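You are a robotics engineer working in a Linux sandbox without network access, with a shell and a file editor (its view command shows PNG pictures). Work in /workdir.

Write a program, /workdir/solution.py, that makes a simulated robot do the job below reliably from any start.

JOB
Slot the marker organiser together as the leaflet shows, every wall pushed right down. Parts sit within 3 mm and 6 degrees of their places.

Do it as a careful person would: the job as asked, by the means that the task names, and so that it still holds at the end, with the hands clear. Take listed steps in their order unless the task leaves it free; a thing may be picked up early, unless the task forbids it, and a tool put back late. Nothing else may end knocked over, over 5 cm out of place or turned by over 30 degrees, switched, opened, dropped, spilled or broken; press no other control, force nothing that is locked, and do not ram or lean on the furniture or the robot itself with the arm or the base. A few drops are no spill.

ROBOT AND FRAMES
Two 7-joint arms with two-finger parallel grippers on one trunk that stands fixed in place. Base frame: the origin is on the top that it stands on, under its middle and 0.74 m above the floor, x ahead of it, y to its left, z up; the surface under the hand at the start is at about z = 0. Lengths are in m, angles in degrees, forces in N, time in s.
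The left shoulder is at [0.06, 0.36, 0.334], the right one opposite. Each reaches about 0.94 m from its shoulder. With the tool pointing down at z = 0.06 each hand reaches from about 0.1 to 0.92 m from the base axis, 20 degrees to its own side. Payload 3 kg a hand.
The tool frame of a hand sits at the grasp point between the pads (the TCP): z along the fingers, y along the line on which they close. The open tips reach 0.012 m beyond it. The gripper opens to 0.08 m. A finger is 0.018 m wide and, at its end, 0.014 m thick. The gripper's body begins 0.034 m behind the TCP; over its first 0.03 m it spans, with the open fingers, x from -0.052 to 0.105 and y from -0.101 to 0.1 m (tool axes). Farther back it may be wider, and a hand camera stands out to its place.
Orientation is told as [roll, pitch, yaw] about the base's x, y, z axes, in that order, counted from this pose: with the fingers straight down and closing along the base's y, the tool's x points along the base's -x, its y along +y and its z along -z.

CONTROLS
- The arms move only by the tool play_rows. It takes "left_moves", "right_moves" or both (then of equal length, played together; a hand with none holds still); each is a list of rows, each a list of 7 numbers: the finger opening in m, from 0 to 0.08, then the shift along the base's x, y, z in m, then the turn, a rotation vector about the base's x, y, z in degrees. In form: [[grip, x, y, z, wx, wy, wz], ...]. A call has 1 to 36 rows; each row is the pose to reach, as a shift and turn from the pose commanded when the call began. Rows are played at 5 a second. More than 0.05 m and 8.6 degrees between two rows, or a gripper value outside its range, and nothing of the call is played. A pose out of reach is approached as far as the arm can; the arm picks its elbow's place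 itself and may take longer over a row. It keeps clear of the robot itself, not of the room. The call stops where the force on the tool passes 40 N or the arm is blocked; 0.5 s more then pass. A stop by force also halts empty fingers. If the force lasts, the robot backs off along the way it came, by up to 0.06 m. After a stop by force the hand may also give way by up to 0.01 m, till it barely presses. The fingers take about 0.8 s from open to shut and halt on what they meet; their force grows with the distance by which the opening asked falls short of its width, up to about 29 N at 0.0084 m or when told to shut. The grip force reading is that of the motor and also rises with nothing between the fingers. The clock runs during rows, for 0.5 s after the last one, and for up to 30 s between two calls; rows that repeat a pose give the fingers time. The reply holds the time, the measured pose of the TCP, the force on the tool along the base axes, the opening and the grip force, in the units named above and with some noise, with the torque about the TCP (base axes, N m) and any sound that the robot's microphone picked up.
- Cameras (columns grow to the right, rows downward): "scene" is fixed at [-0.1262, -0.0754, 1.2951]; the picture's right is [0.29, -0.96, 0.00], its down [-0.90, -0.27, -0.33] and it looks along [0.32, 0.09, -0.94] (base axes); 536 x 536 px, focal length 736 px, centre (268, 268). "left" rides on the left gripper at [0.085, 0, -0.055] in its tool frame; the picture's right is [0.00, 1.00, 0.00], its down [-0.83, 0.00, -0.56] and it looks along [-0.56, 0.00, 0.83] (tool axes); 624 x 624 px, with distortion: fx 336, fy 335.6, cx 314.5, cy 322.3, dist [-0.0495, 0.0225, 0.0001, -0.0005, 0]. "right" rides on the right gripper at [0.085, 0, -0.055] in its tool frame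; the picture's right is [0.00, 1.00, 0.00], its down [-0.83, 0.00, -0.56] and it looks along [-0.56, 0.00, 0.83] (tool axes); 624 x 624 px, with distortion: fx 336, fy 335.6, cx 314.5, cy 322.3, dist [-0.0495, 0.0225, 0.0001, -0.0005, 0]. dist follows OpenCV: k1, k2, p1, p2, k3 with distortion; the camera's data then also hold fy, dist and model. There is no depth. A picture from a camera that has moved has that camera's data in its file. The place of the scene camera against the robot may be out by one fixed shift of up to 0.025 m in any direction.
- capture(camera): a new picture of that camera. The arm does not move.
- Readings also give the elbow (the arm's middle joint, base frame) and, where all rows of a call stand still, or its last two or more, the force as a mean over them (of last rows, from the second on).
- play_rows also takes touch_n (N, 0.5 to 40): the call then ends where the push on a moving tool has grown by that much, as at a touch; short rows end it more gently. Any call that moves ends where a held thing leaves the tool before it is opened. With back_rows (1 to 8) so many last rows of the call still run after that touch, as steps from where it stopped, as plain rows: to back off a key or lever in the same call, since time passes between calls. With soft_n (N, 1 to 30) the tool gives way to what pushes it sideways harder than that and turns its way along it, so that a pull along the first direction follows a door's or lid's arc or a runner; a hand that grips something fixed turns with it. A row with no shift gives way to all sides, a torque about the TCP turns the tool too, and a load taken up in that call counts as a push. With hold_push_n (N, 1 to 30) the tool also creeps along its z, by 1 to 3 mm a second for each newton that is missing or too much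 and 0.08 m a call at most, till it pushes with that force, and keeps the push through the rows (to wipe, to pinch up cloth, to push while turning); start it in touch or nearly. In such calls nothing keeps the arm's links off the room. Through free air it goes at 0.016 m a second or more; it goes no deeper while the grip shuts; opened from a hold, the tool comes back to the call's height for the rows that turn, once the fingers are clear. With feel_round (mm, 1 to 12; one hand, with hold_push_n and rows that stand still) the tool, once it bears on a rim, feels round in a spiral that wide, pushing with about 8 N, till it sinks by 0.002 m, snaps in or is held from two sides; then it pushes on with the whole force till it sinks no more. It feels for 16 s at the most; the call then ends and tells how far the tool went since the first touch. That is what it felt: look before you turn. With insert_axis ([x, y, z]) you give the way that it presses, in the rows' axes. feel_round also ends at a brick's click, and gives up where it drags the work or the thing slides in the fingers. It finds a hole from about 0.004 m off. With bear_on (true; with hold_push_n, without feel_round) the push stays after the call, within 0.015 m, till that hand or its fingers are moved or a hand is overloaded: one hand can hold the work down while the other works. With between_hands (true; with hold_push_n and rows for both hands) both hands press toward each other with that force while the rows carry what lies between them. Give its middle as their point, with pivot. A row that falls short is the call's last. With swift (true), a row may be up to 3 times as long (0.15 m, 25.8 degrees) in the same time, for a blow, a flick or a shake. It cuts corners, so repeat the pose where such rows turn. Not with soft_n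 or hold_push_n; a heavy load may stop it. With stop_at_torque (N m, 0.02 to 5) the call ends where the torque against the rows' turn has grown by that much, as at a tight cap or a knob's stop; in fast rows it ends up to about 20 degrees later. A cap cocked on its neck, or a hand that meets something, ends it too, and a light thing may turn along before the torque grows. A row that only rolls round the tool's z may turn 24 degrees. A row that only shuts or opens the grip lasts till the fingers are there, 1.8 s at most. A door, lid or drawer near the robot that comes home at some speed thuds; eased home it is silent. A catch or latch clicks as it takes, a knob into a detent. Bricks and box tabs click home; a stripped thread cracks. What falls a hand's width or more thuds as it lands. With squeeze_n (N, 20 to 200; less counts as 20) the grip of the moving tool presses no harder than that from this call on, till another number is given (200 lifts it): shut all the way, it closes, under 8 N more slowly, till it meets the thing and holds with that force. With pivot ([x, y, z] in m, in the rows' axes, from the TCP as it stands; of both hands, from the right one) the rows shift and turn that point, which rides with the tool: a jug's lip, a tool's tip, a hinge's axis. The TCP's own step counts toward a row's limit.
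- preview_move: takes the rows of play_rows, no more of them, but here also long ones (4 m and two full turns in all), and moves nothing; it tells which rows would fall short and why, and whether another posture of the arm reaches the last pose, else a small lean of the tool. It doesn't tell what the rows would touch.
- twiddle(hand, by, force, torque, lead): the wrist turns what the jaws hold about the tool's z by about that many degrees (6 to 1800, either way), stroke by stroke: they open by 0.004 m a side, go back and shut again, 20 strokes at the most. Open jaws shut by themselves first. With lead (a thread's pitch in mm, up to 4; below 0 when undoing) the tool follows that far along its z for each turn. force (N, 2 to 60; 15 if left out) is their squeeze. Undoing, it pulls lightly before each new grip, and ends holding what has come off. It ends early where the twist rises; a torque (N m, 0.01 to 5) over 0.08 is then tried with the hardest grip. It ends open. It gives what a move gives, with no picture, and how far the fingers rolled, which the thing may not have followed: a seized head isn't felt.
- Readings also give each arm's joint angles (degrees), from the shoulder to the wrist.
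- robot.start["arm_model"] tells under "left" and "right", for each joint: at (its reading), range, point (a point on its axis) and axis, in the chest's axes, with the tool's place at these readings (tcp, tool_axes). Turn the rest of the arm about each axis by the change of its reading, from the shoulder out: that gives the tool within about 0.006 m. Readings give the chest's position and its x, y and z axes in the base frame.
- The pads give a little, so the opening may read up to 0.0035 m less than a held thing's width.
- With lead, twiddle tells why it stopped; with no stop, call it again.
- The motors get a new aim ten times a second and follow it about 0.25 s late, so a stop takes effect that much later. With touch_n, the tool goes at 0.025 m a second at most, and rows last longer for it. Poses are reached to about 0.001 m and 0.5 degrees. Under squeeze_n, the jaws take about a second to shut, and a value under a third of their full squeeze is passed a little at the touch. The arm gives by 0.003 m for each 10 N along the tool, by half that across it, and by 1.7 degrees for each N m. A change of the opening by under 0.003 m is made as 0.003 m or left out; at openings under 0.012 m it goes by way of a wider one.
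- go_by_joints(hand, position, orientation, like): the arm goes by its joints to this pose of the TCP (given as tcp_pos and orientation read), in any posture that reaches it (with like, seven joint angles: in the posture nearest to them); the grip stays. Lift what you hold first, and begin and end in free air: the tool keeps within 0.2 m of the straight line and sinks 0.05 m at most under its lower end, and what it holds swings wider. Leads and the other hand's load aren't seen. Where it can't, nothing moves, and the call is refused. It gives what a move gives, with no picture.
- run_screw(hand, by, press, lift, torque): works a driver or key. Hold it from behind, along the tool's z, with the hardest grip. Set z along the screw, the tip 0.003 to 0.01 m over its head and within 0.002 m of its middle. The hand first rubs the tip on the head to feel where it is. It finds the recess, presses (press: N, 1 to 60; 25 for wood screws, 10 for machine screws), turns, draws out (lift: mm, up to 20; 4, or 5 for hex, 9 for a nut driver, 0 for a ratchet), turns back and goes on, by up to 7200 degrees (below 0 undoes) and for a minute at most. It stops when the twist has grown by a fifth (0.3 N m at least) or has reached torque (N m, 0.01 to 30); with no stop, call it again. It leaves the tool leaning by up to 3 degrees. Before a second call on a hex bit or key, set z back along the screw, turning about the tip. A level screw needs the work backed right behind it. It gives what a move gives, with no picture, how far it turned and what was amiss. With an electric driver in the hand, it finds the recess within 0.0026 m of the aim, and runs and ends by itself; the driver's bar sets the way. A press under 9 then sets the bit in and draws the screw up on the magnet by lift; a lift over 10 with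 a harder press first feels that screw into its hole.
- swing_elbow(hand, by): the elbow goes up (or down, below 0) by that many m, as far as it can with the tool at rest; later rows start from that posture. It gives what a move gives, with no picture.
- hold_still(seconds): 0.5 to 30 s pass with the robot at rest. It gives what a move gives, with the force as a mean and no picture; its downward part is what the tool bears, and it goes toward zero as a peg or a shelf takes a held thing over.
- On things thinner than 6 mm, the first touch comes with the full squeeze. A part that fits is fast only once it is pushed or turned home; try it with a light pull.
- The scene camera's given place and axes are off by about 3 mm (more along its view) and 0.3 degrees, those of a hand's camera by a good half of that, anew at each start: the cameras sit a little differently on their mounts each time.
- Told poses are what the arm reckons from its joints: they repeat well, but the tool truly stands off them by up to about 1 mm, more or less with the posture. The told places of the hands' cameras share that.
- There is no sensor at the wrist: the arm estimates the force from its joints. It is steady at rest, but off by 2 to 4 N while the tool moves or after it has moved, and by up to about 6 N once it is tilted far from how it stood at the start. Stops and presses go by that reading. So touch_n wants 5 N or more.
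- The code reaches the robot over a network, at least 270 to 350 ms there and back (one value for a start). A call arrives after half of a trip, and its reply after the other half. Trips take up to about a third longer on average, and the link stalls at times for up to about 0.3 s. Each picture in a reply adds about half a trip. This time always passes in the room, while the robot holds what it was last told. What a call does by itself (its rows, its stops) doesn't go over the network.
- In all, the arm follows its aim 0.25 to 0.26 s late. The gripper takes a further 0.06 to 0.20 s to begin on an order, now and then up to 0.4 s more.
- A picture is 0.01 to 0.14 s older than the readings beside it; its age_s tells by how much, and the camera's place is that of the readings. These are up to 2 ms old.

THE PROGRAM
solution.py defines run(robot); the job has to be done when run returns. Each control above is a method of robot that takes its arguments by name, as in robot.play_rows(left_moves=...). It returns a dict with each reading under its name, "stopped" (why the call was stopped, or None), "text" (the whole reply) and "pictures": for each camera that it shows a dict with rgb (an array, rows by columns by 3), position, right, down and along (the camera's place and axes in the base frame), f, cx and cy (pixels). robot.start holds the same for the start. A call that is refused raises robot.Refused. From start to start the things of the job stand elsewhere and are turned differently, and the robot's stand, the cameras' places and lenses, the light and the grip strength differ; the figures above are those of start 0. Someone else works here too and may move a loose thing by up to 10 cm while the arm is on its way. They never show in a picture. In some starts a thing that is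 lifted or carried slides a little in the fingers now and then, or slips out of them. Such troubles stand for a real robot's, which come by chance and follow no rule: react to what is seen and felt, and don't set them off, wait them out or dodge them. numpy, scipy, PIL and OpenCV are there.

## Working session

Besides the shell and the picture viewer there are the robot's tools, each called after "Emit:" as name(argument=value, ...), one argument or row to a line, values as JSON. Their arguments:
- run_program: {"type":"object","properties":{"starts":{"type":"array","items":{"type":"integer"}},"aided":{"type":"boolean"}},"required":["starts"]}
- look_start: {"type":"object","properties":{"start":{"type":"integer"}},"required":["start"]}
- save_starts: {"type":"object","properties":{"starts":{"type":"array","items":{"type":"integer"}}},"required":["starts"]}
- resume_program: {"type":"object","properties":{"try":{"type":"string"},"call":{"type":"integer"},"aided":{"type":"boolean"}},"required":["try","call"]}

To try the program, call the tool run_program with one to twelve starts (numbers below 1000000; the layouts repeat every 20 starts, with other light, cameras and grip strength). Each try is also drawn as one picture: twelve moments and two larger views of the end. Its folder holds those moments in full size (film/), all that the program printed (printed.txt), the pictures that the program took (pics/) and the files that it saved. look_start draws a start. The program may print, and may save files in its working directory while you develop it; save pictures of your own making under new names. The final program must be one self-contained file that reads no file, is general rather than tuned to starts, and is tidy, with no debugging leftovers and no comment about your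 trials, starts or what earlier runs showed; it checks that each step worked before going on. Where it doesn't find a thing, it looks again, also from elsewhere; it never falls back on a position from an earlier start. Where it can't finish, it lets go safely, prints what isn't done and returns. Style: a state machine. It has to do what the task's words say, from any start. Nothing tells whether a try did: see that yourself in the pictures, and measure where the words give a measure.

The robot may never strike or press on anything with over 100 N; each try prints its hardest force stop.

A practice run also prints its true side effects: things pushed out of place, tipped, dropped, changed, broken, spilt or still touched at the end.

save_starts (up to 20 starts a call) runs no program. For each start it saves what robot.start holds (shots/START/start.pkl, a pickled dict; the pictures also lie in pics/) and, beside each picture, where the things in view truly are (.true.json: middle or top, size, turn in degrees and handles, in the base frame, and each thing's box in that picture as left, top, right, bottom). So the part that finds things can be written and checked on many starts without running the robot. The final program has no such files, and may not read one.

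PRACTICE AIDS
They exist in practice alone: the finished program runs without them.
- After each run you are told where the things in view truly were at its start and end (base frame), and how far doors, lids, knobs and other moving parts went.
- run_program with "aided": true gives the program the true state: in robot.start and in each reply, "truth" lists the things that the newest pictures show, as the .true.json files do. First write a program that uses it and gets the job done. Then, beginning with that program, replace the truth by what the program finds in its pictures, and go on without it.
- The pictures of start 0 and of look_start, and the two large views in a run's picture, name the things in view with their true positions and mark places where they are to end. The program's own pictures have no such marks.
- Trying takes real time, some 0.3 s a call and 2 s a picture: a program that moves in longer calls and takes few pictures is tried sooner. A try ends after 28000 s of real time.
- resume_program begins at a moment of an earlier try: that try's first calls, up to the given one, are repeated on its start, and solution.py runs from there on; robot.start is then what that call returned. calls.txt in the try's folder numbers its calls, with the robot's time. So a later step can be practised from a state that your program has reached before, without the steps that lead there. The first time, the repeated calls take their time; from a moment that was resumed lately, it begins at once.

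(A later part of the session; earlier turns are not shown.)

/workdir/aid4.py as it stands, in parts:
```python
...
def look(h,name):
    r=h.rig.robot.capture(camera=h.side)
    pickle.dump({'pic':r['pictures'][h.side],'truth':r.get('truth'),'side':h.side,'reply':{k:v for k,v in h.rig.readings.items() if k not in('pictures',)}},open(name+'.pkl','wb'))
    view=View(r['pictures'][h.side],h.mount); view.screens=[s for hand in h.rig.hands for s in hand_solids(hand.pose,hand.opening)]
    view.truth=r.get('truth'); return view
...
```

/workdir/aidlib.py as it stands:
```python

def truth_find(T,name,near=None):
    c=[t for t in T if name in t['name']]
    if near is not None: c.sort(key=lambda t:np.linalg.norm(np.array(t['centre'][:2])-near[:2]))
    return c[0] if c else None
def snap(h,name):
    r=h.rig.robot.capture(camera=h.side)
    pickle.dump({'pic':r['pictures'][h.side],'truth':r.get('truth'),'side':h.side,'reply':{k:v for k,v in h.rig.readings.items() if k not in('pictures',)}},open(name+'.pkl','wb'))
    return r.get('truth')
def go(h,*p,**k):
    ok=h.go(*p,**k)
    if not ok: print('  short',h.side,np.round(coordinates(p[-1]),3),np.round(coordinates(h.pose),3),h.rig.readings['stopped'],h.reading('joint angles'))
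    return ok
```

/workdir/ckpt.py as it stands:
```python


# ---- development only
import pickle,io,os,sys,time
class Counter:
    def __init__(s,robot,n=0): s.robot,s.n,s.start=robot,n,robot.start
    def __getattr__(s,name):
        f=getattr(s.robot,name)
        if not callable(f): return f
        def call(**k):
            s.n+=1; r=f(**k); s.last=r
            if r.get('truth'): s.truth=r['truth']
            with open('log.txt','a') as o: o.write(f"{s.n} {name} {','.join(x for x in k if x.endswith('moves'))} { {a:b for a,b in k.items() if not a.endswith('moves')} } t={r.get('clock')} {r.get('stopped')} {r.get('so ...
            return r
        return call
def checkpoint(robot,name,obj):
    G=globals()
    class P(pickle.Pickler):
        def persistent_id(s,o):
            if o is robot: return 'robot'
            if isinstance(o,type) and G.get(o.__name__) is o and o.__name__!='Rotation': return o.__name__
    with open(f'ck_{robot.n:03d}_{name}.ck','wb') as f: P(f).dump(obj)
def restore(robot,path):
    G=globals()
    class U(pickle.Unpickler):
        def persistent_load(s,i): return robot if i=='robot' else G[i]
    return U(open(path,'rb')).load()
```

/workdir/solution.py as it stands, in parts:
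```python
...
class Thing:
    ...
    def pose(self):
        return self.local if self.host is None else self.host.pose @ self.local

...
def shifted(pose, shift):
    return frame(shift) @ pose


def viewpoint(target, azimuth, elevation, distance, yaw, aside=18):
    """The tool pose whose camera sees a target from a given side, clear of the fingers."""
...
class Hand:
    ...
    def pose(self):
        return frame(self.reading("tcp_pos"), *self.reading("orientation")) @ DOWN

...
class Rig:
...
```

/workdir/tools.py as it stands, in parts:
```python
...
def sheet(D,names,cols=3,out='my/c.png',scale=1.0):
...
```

Emit:
resume_program(
  try="023_start3",
  call=198,
  aided=true,
)

```text
start 3: the program ran to its end; ended at 609 s after 213 calls; force stops 1, the hardest at 44 N; side effects: none; picture: runs/025_start3/film.png
truly, at the start (base frame, m): yellow long wall middle [0.361, 0.172, 0.034], turned -90.0 degrees; orange long wall middle [0.237, 0.172, 0.041], turned -90.0 degrees; red long wall middle [0.423, 0.172, 0.048], turned -90.0 degrees; blue long wall middle [0.299, 0.172, 0.055], turned -90.0 degrees; sloping cross wall middle [0.315, -0.188, 0.052], turned 0.0 degrees; sloping cross wall middle [0.315, -0.228, 0.052], turned -180.0 degrees; sloping cross wall middle [0.315, -0.268, 0.052], turned 0.0 degrees; sloping cross wall middle [0.315, -0.308, 0.052], turned 0.0 degrees; sloping cross wall middle [0.315, -0.348, 0.052], turned -180.0 degrees; organiser leaflet middle [0.629, 0.069, 0.133], turned -91.0 degrees; organiser work board middle [0.355, -0.05, 0.012], turned -90.0 degrees; grooved organiser base middle [0.315, -0.05, 0.019], turned -90.0 degrees
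truly, at the end (base frame, m): yellow long wall middle [0.254, -0.053, 0.046], turned -89.0 degrees; orange long wall middle [0.294, -0.052, 0.053], turned -89.0 degrees; red long wall middle [0.334, -0.052, 0.06], turned -89.0 degrees; blue long wall middle [0.374, -0.051, 0.067], turned -90.0 degrees; sloping cross wall middle [0.314, -0.052, 0.073], turned 1.0 degrees; sloping cross wall middle [0.314, -0.016, 0.073], turned 1.0 degrees; sloping cross wall middle [0.314, -0.088, 0.073], turned 1.0 degrees; sloping cross wall middle [0.313, 0.02, 0.072], turned 1.0 degrees; sloping cross wall middle [0.315, -0.124, 0.073], turned 1.0 degrees; grooved organiser base middle [0.314, -0.052, 0.019], turned -89.0 degrees; organiser work board middle [0.355, -0.05, 0.012], turned -90.0 degrees; organiser leaflet middle [0.629, 0.069, 0.133], turned -91.0 degrees
-1] [314.1 -52.6]
 [0.1, -0.2, 78.7, 0.3, 0.0, 0.1] lean [-0.4, -0.3, -0.5, -0.9] y [0.3, 0.2, -0.0, -0.1] [1 0 2] [314.  -52.5]
 [-0.2, -0.5, 66.5, -0.2, -0.1, 0.1] lean [-0.4, -0.3, -0.6, -0.7] y [0.3, 0.1, 0.1, -0.1] [2 0 6] [314.4 -52.5]
   lower 62.9:1(0.6,0.0) 58.4:-0(0.2,0.4) 53.6:-3(0.1,0.5) 50.4:-0(-0.5,0.3) 46.3:-1(-0.3,0.0) 42.0:-2(0.4,0.0) 38.2:-1(-0.2,-0.1) 35.8:-2(0.4,0.2) [1.4, 0.7, 4.2] 
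36 [-0.5, 0.1, 36.4, -0.1, 0.5, -0.3] lean [-0.5, 0.1, -0.1, -0.6] y [0.1, 0.1, 0.1, -0.1] [1 1 4] [314.4 -52.3]
   lower 32.2:0(-0.1,-0.1) 28.7:2(-0.0,-0.3) 24.3:1(-0.0,-0.2) 20.6:2(-0.0,-0.0) 17.5:5(0.2,-0.0) 13.4:3(0.6,-0.1) [4.8, -0.1, 6.7] 
14 [-0.5, -0.1, 13.3, -0.1, 0.1, -0.1] lean [-0.4, -0.4, -0.5, -0.4] y [0.0, 0.1, 0.1, -0.1] [5 0 7] [314.4 -52.4]
   lower 9.8:2(-0.7,-0.2) 5.8:2(-0.8,0.0) 1.0:-1(-0.8,0.1) 0.4:4(-0.4,0.1) 0.3:10(-0.4,0.0) 0.1:16(-0.4,-0.1) 0.1:23(-0.4,-0.2) [-3.6, 4.2, 27.2] 
 [0.6, -0.1, 0.4, 0.0, 0.6, -0.1] lean [-0.2, -0.2, -0.3, 0.1] y [0.0, 0.1, 0.1, -0.2] [-4  4 27] [314.3 -52.3]
free [0.1, -0.1, -0.2, -0.1, -0.0, 0.1] lean [-0.2, -0.2, -0.2, 0.1] y [0.2, 0.2, 0.1, -0.0] [ 2  1 -1] [314.4 -53.2]
0.004 [16.2, 19.4, 43.5, 122.3, -18.9, 44.9, 71.9]
 [0.1, -1.2, 91.0, 0.0, -0.3, -0.5] lean [-0.2, -0.2, -0.2, 0.2] y [-0.1, -0.1, -0.1, -0.3] [ 2 -1  1] [314.1 -52.1]
 [-0.1, 0.8, 78.3, 0.2, 0.3, 0.1] lean [-0.2, -0.2, -0.1, 0.1] y [0.0, -0.2, -0.0, -0.2] [0 1 1] [313.9 -52.1]
 [0.3, -0.4, 67.6, -0.2, -0.2, -0.3] lean [-0.1, -0.2, -0.2, -0.1] y [-0.1, -0.2, -0.1, 0.1] [ 0 -1  8] [314.2 -52.3]
   lower 64.2:2(-0.4,-0.2) 59.7:0(0.3,0.6) 54.8:-3(0.3,-0.2) 51.1:-2(0.3,-0.4) 47.3:-1(0.0,-0.1) 43.3:-1(0.5,-0.1) 39.0:-2(-0.5,0.2) 37.0:1(-0.1,-0.1) [4.1, 0.2, 9.7] 
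36 [-0.3, -0.3, 36.8, -0.0, 0.3, -0.2] lean [-0.5, -0.2, -0.2, -0.1] y [-0.1, -0.1, -0.0, 0.0] [ 4  0 10] [314.2 -52. ]
   lower 31.8:-3(-0.2,-0.4) 28.6:0(-0.5,0.1) 23.1:-5(0.1,-0.1) 20.7:0(0.0,-0.4) 16.2:-1(-0.1,0.1) 15.7:4(0.2,-0.1) 11.7:-2(0.3,0.0) [1.5, -1.1, 9.3] 
14 [-0.3, -0.0, 12.2, 0.1, 0.6, 0.1] lean [-0.5, -0.6, -0.5, -1.1] y [0.0, -0.1, -0.1, -0.2] [ 2 -1  9] [314.  -51.9]
   lower 8.6:3(0.7,0.0) 3.7:0(0.0,-0.1) 0.1:0(-0.1,0.0) -1.4:2(0.1,-0.1) -2.1:6(0.2,-0.2) -2.2:13(0.1,-0.2) -2.3:19(0.0,-0.2) -2.3:26(0.1,-0.4) [-1.1, 2.9, 22.7] 
 [0.1, -0.4, -2.2, -0.2, -0.4, -0.2] lean [-0.5, -0.7, -0.6, -1.1] y [-0.0, -0.2, -0.1, -0.3] [-1  3 23] [313.9 -52.1]
free [0.2, 0.1, -2.1, 0.1, -0.3, -0.1] lean [-0.5, -0.7, -0.5, -1.2] y [0.0, -0.2, -0.2, -0.3] [ 1 -2 -1] [313.9 -52.7]
```

```bash
cd /workdir; head -c 3800 runs/025_start3/printed.txt; grep -n -v "None $" runs/025_start3/log.txt | head
```

```text
0.004 [-3.7, 1.5, 55.8, 141.3, -2.6, 37.7, 54.6]
 [-0.4, -0.2, 91.6, 0.1, -0.6, -0.4] lean [-0.0, 2.0, 2.0, 1.4] y [0.1, 0.1, 0.0, -0.9] [ 0  0 -1] [313.8 -52. ]
 [-1.0, -0.3, 79.3, -0.1, 0.3, -0.1] lean [-0.0, 2.0, 2.0, 1.4] y [0.1, 0.1, 0.1, -0.9] [2 0 1] [313.8 -52.1]
 [1.2, 0.1, 65.7, 0.0, -0.1, -0.1] lean [1.3, 1.9, 1.9, 1.3] y [0.0, 0.0, -0.0, -0.7] [1 0 4] [314.2 -52.4]
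   lower 61.2:-2(0.2,0.1) 57.4:-1(0.8,0.2) 53.4:-1(0.3,-0.0) 49.2:-2(0.0,-0.0) 45.8:0(0.1,0.1) 40.8:-3(-0.3,-0.1) 36.9:-3(-0.1,0.2) [1.5, 0.4, 1.7] 
36 [-0.7, -0.2, 37.2, 0.0, -0.4, -0.0] lean [-0.1, 0.8, 1.5, 1.1] y [0.1, 0.0, 0.1, -0.9] [2 0 2] [314.2 -52. ]
   lower 33.4:0(-1.0,-0.1) 29.9:2(0.2,0.1) 26.1:2(-0.2,-0.1) 22.1:2(0.1,0.2) 18.0:2(-0.2,-0.0) 14.2:3(0.6,0.2) [0.2, -1.0, 5.6] 
14 [0.7, 0.2, 14.2, 0.1, -0.9, 0.0] lean [-0.1, 0.8, 0.8, 0.8] y [0.0, -0.0, -0.0, -0.6] [ 0 -1  6] [314.  -51.9]
   lower 10.3:-2(-0.2,-0.1) 6.9:0(-0.3,0.1) 3.0:1(-0.1,-0.4) -0.3:-0(0.1,0.1) -0.3:6(0.1,0.0) -0.4:13(0.1,-0.4) -0.6:19(-0.2,-0.4) -1.0:24(-0.1,-0.6) [-5.0, 4.9, 27.9] 
 [-2.1, -0.0, -2.3, 0.0, -0.8, -0.3] lean [-0.0, 1.0, 0.6, 0.7] y [-0.0, -0.1, 0.0, -0.5] [-5  5 28] [314.2 -52.3]
free [0.8, 0.1, -1.4, 0.1, -0.1, -0.1] lean [-0.2, 1.0, 0.6, 0.7] y [0.0, 0.1, 0.0, -0.9] [ 1 -1  1] [314.3 -52.5]
0.004 [0.7, 17.7, 56.5, 128.5, -22.0, 43.7, 73.1]
 [1.1, -1.0, 91.2, 0.2, -0.5, 0.2] lean [-0.1, 0.9, 0.6, 0.8] y [-0.1, -0.2, 0.0, -0.7] [ 2 -1  0] [314.  -51.7]
 [0.1, 0.2, 77.8, -0.1, 0.0, 0.2] lean [-0.1, 0.9, 0.6, 0.8] y [-0.1, -0.2, 0.1, -0.6] [ 2 -2  0] [314.  -51.8]
 [0.2, -0.3, 68.1, -0.2, -0.3, -0.4] lean [-0.1, 0.9, 0.5, 0.8] y [-0.1, -0.1, 0.1, -0.4] [3 1 8] [314.2 -52.1]
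   lower 64.4:0(-0.2,-0.5) 60.1:-1(0.0,-0.0) 56.0:-1(0.5,0.1) 52.5:1(-0.3,0.2) 47.8:-2(-0.3,-0.2) 44.1:-1(0.6,-0.0) 40.1:-1(-0.6,-0.4) 35.0:-4(-0.1,-0.0) [1.7, -2.0, 5.9] 
36 [0.2, -0.3, 34.6, -0.1, 0.1, 0.1] lean [0.0, 0.5, 0.7, 0.6] y [-0.1, -0.2, 0.0, -0.2] [ 2 -2  6] [314.2 -51.8]
   lower 31.7:4(0.4,0.1) 28.3:6(0.1,-0.1) 24.0:5(-0.2,-0.1) 19.6:3(-0.1,0.1) 16.4:6(0.2,0.1) 16.2:13(0.4,-0.2) 11.4:4(0.7,-0.0) [5.3, -2.8, 7.8] 
14 [0.2, -0.0, 12.0, 0.2, 0.4, 0.1] lean [-0.2, 0.0, 0.1, -0.3] y [-0.2, -0.2, -0.1, -0.8] [ 5 -3  8] [314.  -51.7]
   lower 7.2:-2(0.7,0.0) 4.0:1(0.4,-0.1) -0.2:0(0.3,-0.1) -1.7:2(-0.1,0.1) -1.7:9(-0.1,-0.1) -1.7:15(-0.1,-0.3) -1.7:22(-0.1,-0.4) [0.2, 1.8, 23.5] 
 [0.0, -0.5, -1.9, -0.0, -0.4, -0.2] lean [-0.4, -0.3, -0.4, -0.7] y [-0.3, -0.2, -0.0, -0.6] [ 0  2 24] [313.7 -51.6]
free [0.4, 0.0, -1.5, 0.3, -0.3, 0.1] lean [-0.4, -0.3, -0.4, -0.9] y [-0.1, -0.1, -0.2, -0.6] [3 0 1] [313.6 -52.2]
0.004 [-18.2, -8.1, 68.5, 146.2, 13.0, 37.5, 40.5]
 [-0.9, -0.4, 93.2, -0.2, 0.0, 0.1] lean [-0.4, -0.3, -0.4, -0.8] y [0.3, 0.2, -0.0, -0.1] [ 1 -1 -1] [314.1 -52.6]
 [0.1, -0.2, 78.7, 0.3, 0.0, 0.1] lean [-0.4, -0.3, -0.5, -0.9] y [0.3, 0.2, -0.0, -0.1] [1 0 2] [314.  -52.5]
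 [-0.2, -0.5, 66.5, -0.2, -0.1, 0.1] lean [-0.4, -0.3, -0.6, -0.7] y [0.3, 0.1, 0.1, -0.1] [2 0 6] [314.4 -52.5]
   lower 62.9:1(0.6,0.0) 58.4:-0(0.2,0.4) 53.6:-3(0.1,0.5) 50.4:-0(-0.5,0.3) 46.3:-1(-0.3,0.0) 42.0:-2(0.4,0.0) 38.2:-1(-0.2,-0.1) 35.8:-2(0.4,0.2) [1.4, 0.7, 4.2] 
36 [-0.5, 0.1, 36.4, -0.1, 0.5, -0.3] lean [-0.5, 0.1, -0.1, -0.6] y [0.1, 0.1, 0.1, -0.1] [1 1 4] [314.4 -52.3]
   lower 32.2:0(-0.1,-0.1) 28.7:2(-0.0,-0.3) 24.3:1(-0.0,-0.2) 20.6:2(-0.0,-0.0) 17.5:5(0.2,-0.0) 13.4:3(0.6,-0.1) [4.8, -0.1, 6.7] 
14 [-0.5, -0.1, 13.3, -0.1, 0.1, -0.1] lean [-0.4, -0.4, -0.5, -0.4] y [0.0, 0.1, 0.1, -0.1] [5 0 7] [314.4 -52.4]
   lower 9.8:2(-0.7,-0.2) 5.8:2(-0.8,0.0) 1.0:-1(-0.8,0.1) 0.4:4(-0.4,0.1) 0.3:10(-0.4,0.0) 0.1:16(-0.4,-0.1) 0.1:23(-0.4,-0.2) [-3.6, 4.2, 27.2] 
 [0.6, -0.1, 0.4, 0.0, 0.6, -0.1] lean [-0.2, -0.2, -0.3, 0.1] y [0.0, 0.1, 0.1, -0.2] [-4  4 27] [314.3 -52.3]
free [0.1, -0.1, -0.2
```

View /workdir/runs/025_start3/film.png

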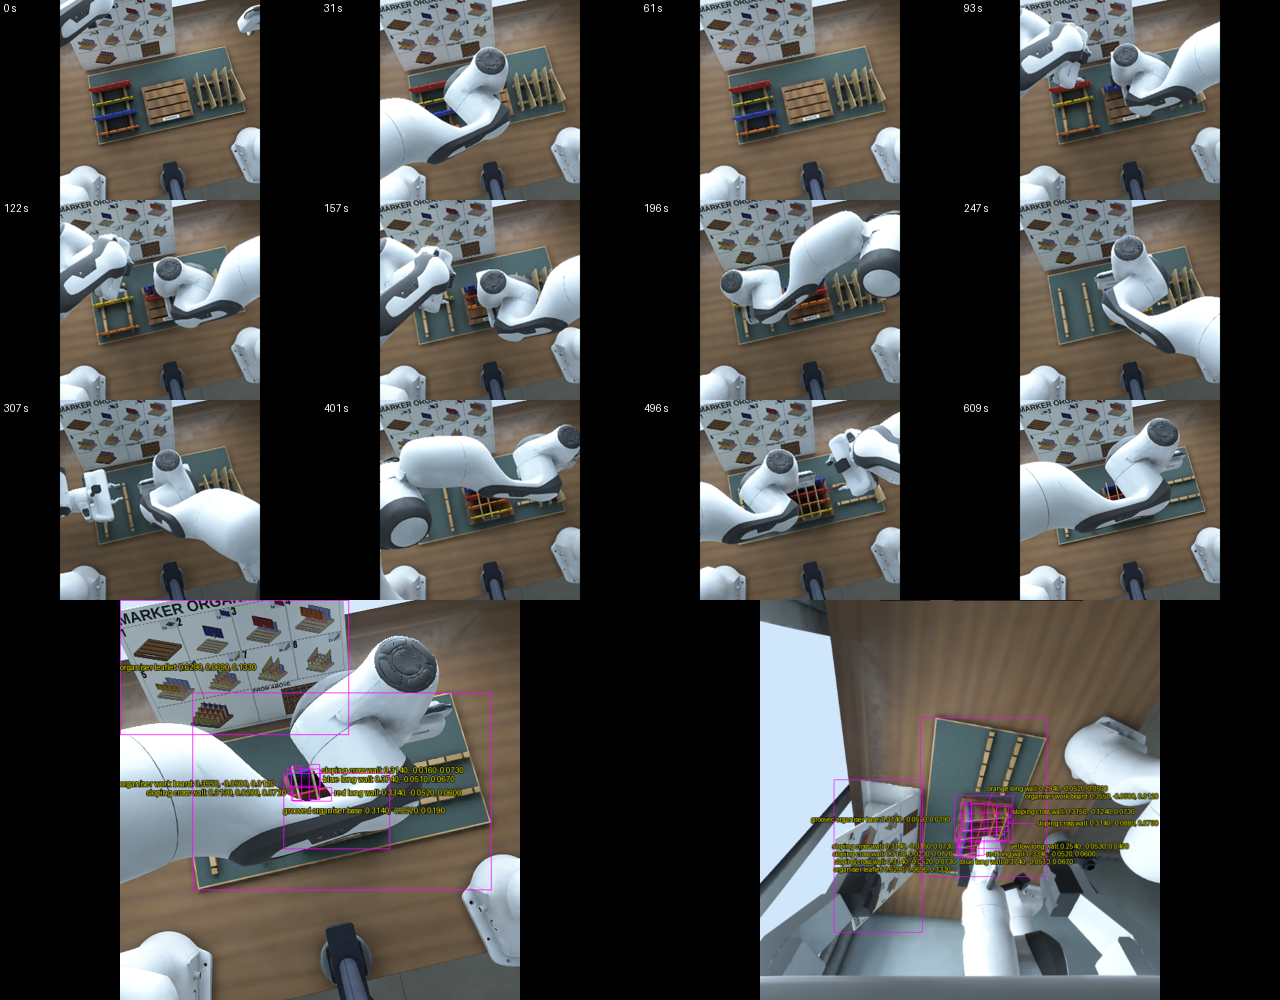

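```bash
cd /workdir; cat > exp3.py <<'EOF'
def run(robot):
    robot=Counter(robot); rig=Rig(robot); L,R=rig.hands; TP=tool_pose
    rest={L:TP([0.45,0.42,0.55],-100),R:TP([0.45,-0.42,0.55],100)}
    for h in rig.hands: go(h,shifted(h.pose,[0,0,0.38-h.pose[2,3]]),rest[h])
    for h in (L,R):
        s=h.outward
        go(h,TP([0.38,0.05+0.14*s,0.38],0,(0,25))); T=look(h,h.side+'_top').truth
        if h is L: c=np.array(truth_find(T,'base')['centre'])+[0,0,0.01]
        for i,(az,el,dist,yaw) in enumerate(((180,75,0.24,0),(-90*s,70,0.24,90*s),(0,65,0.24,-180*s),(90*s,70,0.24,-90*s))):
            go(h,viewpoint(c,az,el,dist,yaw)); look(h,f'{h.side}_cal{i}')
        e=c+[0.02,-0.21*s,0]
        for i,(az,el,dist,yaw) in enumerate(((90*s,85,0.33,-90*s),(180,75,0.33,0))):
            go(h,viewpoint(e,az,el,dist,yaw)); look(h,f'{h.side}_end{i}')
        go(h,TP([0.40,0.25*s,0.40],-100*s),rest[h])
EOF
cat src/*.py ckpt.py aidlib.py aid4.py exp3.py > solution.py
```

```text
(no output)
```

Emit:
run_program(
  starts=[20,21,22,25,27,29],
  aided=true,
)

```text
start 20: the program ran to its end; ended at 78 s after 32 calls; force stops 0; side effects: none; picture: runs/026_start20/film.png
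truly, at the start (base frame, m): yellow long wall middle [0.311, 0.272, 0.034], turned -90.0 degrees; orange long wall middle [0.187, 0.272, 0.041], turned -90.0 degrees; red long wall middle [0.373, 0.272, 0.048], turned -90.0 degrees; blue long wall middle [0.249, 0.272, 0.055], turned -90.0 degrees; sloping cross wall middle [0.265, -0.088, 0.052], turned 0.0 degrees; sloping cross wall middle [0.265, -0.128, 0.052], turned -180.0 degrees; sloping cross wall middle [0.265, -0.168, 0.052], turned 0.0 degrees; sloping cross wall middle [0.265, -0.208, 0.052], turned 0.0 degrees; sloping cross wall middle [0.265, -0.248, 0.052], turned -180.0 degrees; organiser leaflet middle [0.587, 0.034, 0.133], turned -90.0 degrees
truly, at the end (base frame, m): yellow long wall middle [0.311, 0.272, 0.034], turned -90.0 degrees; orange long wall middle [0.187, 0.272, 0.041], turned -90.0 degrees; red long wall middle [0.373, 0.272, 0.048], turned -90.0 degrees; blue long wall middle [0.249, 0.272, 0.055], turned -90.0 degrees; sloping cross wall middle [0.265, -0.088, 0.052], turned 0.0 degrees; sloping cross wall middle [0.265, -0.128, 0.052], turned -180.0 degrees; sloping cross wall middle [0.265, -0.168, 0.052], turned 0.0 degrees; sloping cross wall middle [0.265, -0.208, 0.052], turned 0.0 degrees; sloping cross wall middle [0.265, -0.248, 0.052], turned -180.0 degrees

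start 21: the program ran to its end; ended at 79 s after 32 calls; force stops 0; side effects: none; picture: runs/026_start21/film.png
truly, at the start (base frame, m): yellow long wall middle [0.311, 0.172, 0.034], turned -90.0 degrees; orange long wall middle [0.187, 0.172, 0.041], turned -90.0 degrees; red long wall middle [0.373, 0.172, 0.048], turned -90.0 degrees; blue long wall middle [0.249, 0.172, 0.055], turned -90.0 degrees; sloping cross wall middle [0.265, -0.188, 0.052], turned 0.0 degrees; sloping cross wall middle [0.265, -0.228, 0.052], turned -180.0 degrees; sloping cross wall middle [0.265, -0.268, 0.052], turned 0.0 degrees; sloping cross wall middle [0.265, -0.308, 0.052], turned 0.0 degrees; sloping cross wall middle [0.265, -0.348, 0.052], turned -180.0 degrees; organiser leaflet middle [0.584, -0.016, 0.133], turned -91.0 degrees; organiser work board middle [0.305, -0.05, 0.012], turned -90.0 degrees; grooved organiser base middle [0.265, -0.05, 0.019], turned -90.0 degrees
truly, at the end (base frame, m): yellow long wall middle [0.311, 0.172, 0.034], turned -90.0 degrees; orange long wall middle [0.187, 0.172, 0.041], turned -90.0 degrees; red long wall middle [0.373, 0.172, 0.048], turned -90.0 degrees; blue long wall middle [0.249, 0.172, 0.055], turned -90.0 degrees; sloping cross wall middle [0.265, -0.188, 0.052], turned 0.0 degrees; sloping cross wall middle [0.265, -0.228, 0.052], turned -180.0 degrees; sloping cross wall middle [0.265, -0.268, 0.052], turned 0.0 degrees; sloping cross wall middle [0.265, -0.308, 0.052], turned 0.0 degrees; sloping cross wall middle [0.265, -0.348, 0.052], turned -180.0 degrees

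start 22: the program ran to its end; ended at 79 s after 32 calls; force stops 0; side effects: none; picture: runs/026_start22/film.png
truly, at the start (base frame, m): yellow long wall middle [0.361, 0.222, 0.034], turned -90.0 degrees; orange long wall middle [0.237, 0.222, 0.041], turned -90.0 degrees; red long wall middle [0.423, 0.222, 0.048], turned -90.0 degrees; blue long wall middle [0.299, 0.222, 0.055], turned -90.0 degrees; sloping cross wall middle [0.315, -0.138, 0.052], turned 0.0 degrees; sloping cross wall middle [0.315, -0.178, 0.052], turned -180.0 degrees; sloping cross wall middle [0.315, -0.218, 0.052], turned 0.0 degrees; sloping cross wall middle [0.315, -0.258, 0.052], turned 0.0 degrees; sloping cross wall middle [0.315, -0.298, 0.052], turned -180.0 degrees; organiser leaflet middle [0.636, -0.092, 0.133], turned -93.0 degrees; organiser work board middle [0.355, 0.0, 0.012], turned -90.0 degrees; grooved organiser base middle [0.315, 0.0, 0.019], turned -90.0 degrees
truly, at the end (base frame, m): yellow long wall middle [0.361, 0.222, 0.034], turned -90.0 degrees; orange long wall middle [0.237, 0.222, 0.041], turned -90.0 degrees; red long wall middle [0.423, 0.222, 0.048], turned -90.0 degrees; blue long wall middle [0.299, 0.222, 0.055], turned -90.0 degrees; sloping cross wall middle [0.315, -0.138, 0.052], turned 0.0 degrees; sloping cross wall middle [0.315, -0.178, 0.052], turned -180.0 degrees; sloping cross wall middle [0.315, -0.218, 0.052], turned 0.0 degrees; sloping cross wall middle [0.315, -0.258, 0.052], turned 0.0 degrees; sloping cross wall middle [0.315, -0.298, 0.052], turned -180.0 degrees

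start 25: the program ran to its end; ended at 81 s after 32 calls; force stops 0; side effects: none; picture: runs/026_start25/film.png
truly, at the start (base frame, m): yellow long wall middle [0.361, 0.372, 0.034], turned -90.0 degrees; orange long wall middle [0.237, 0.372, 0.041], turned -90.0 degrees; red long wall middle [0.423, 0.372, 0.048], turned -90.0 degrees; blue long wall middle [0.299, 0.372, 0.055], turned -90.0 degrees; sloping cross wall middle [0.315, 0.012, 0.052], turned 0.0 degrees; sloping cross wall middle [0.315, -0.028, 0.052], turned -180.0 degrees; sloping cross wall middle [0.315, -0.068, 0.052], turned 0.0 degrees; sloping cross wall middle [0.315, -0.108, 0.052], turned 0.0 degrees; sloping cross wall middle [0.315, -0.148, 0.052], turned -180.0 degrees; organiser leaflet middle [0.634, 0.135, 0.133], turned -93.0 degrees; organiser work board middle [0.355, 0.15, 0.012], turned -90.0 degrees; grooved organiser base middle [0.315, 0.15, 0.019], turned -90.0 degrees
truly, at the end (base frame, m): yellow long wall middle [0.361, 0.372, 0.034], turned -90.0 degrees; orange long wall middle [0.237, 0.372, 0.041], turned -90.0 degrees; red long wall middle [0.423, 0.372, 0.048], turned -90.0 degrees; blue long wall middle [0.299, 0.372, 0.055], turned -90.0 degrees; sloping cross wall middle [0.315, 0.012, 0.052], turned 0.0 degrees; sloping cross wall middle [0.315, -0.028, 0.052], turned -180.0 degrees; sloping cross wall middle [0.315, -0.068, 0.052], turned 0.0 degrees; sloping cross wall middle [0.315, -0.108, 0.052], turned 0.0 degrees; sloping cross wall middle [0.315, -0.148, 0.052], turned -180.0 degrees
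  short right [  0.335   0.402   0.285 -13.      0.     90.   ] [ 0.33   0.348  0.267 -9.899 -0.336 90.226] None [65.4, 64.3, 17.9, 26.0, -19.4, 100.1, -17.4]

start 27: the program ran to its end; ended at 78 s after 32 calls; force stops 0; side effects: none; picture: runs/026_start27/film.png
truly, at the start (base frame, m): yellow long wall middle [0.361, 0.322, 0.034], turned -90.0 degrees; orange long wall middle [0.237, 0.322, 0.041], turned -90.0 degrees; red long wall middle [0.423, 0.322, 0.048], turned -90.0 degrees; blue long wall middle [0.299, 0.322, 0.055], turned -90.0 degrees; sloping cross wall middle [0.315, -0.038, 0.052], turned 0.0 degrees; sloping cross wall middle [0.315, -0.078, 0.052], turned -180.0 degrees; sloping cross wall middle [0.315, -0.118, 0.052], turned 0.0 degrees; sloping cross wall middle [0.315, -0.158, 0.052], turned 0.0 degrees; sloping cross wall middle [0.315, -0.198, 0.052], turned -180.0 degrees; organiser leaflet middle [0.637, 0.121, 0.133], turned -88.0 degrees; grooved organiser base middle [0.315, 0.1, 0.019], turned -90.0 degrees; organiser work board middle [0.355, 0.1, 0.012], turned -90.0 degrees
truly, at the end (base frame, m): yellow long wall middle [0.361, 0.322, 0.034], turned -90.0 degrees; orange long wall middle [0.237, 0.322, 0.041], turned -90.0 degrees; red long wall middle [0.423, 0.322, 0.048], turned -90.0 degrees; blue long wall middle [0.299, 0.322, 0.055], turned -90.0 degrees; sloping cross wall middle [0.315, -0.038, 0.052], turned 0.0 degrees; sloping cross wall middle [0.315, -0.078, 0.052], turned -180.0 degrees; sloping cross wall middle [0.315, -0.118, 0.052], turned 0.0 degrees; sloping cross wall middle [0.315, -0.158, 0.052], turned 0.0 degrees; sloping cross wall middle [0.315, -0.198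, 0.052], turned -180.0 degrees
  short right [  0.335   0.352   0.285 -13.      0.     90.   ] [  0.333   0.334   0.278 -12.099  -0.344  90.232] None [62.2, 62.9, 26.8, 28.1, -27.3, 103.1, -16.3]

start 29: the program ran to its end; ended at 81 s after 32 calls; force stops 0; side effects: none; picture: runs/026_start29/film.png
truly, at the start (base frame, m): yellow long wall middle [0.361, 0.172, 0.034], turned -90.0 degrees; orange long wall middle [0.237, 0.172, 0.041], turned -90.0 degrees; red long wall middle [0.423, 0.172, 0.048], turned -90.0 degrees; blue long wall middle [0.299, 0.172, 0.055], turned -90.0 degrees; sloping cross wall middle [0.315, -0.188, 0.052], turned 0.0 degrees; sloping cross wall middle [0.315, -0.228, 0.052], turned -180.0 degrees; sloping cross wall middle [0.315, -0.268, 0.052], turned 0.0 degrees; sloping cross wall middle [0.315, -0.308, 0.052], turned 0.0 degrees; sloping cross wall middle [0.315, -0.348, 0.052], turned -180.0 degrees; organiser leaflet middle [0.627, -0.059, 0.133], turned -90.0 degrees; organiser work board middle [0.355, -0.05, 0.012], turned -90.0 degrees; grooved organiser base middle [0.315, -0.05, 0.019], turned -90.0 degrees
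truly, at the end (base frame, m): yellow long wall middle [0.361, 0.172, 0.034], turned -90.0 degrees; orange long wall middle [0.237, 0.172, 0.041], turned -90.0 degrees; red long wall middle [0.423, 0.172, 0.048], turned -90.0 degrees; blue long wall middle [0.299, 0.172, 0.055], turned -90.0 degrees; sloping cross wall middle [0.315, -0.188, 0.052], turned 0.0 degrees; sloping cross wall middle [0.315, -0.228, 0.052], turned -180.0 degrees; sloping cross wall middle [0.315, -0.268, 0.052], turned 0.0 degrees; sloping cross wall middle [0.315, -0.308, 0.052], turned 0.0 degrees; sloping cross wall middle [0.315, -0.348, 0.052], turned -180.0 degrees
```

```bash
cd /workdir; python3 -c "
from tools import *
sheet('runs/026_start21',['left_top','right_top','left_cal0','left_cal1','left_cal2','left_cal3','left_end0','left_end1','right_end0','right_end1','right_cal1','right_cal3'],4,scale=0.6)"
```

```text
(no output)
```

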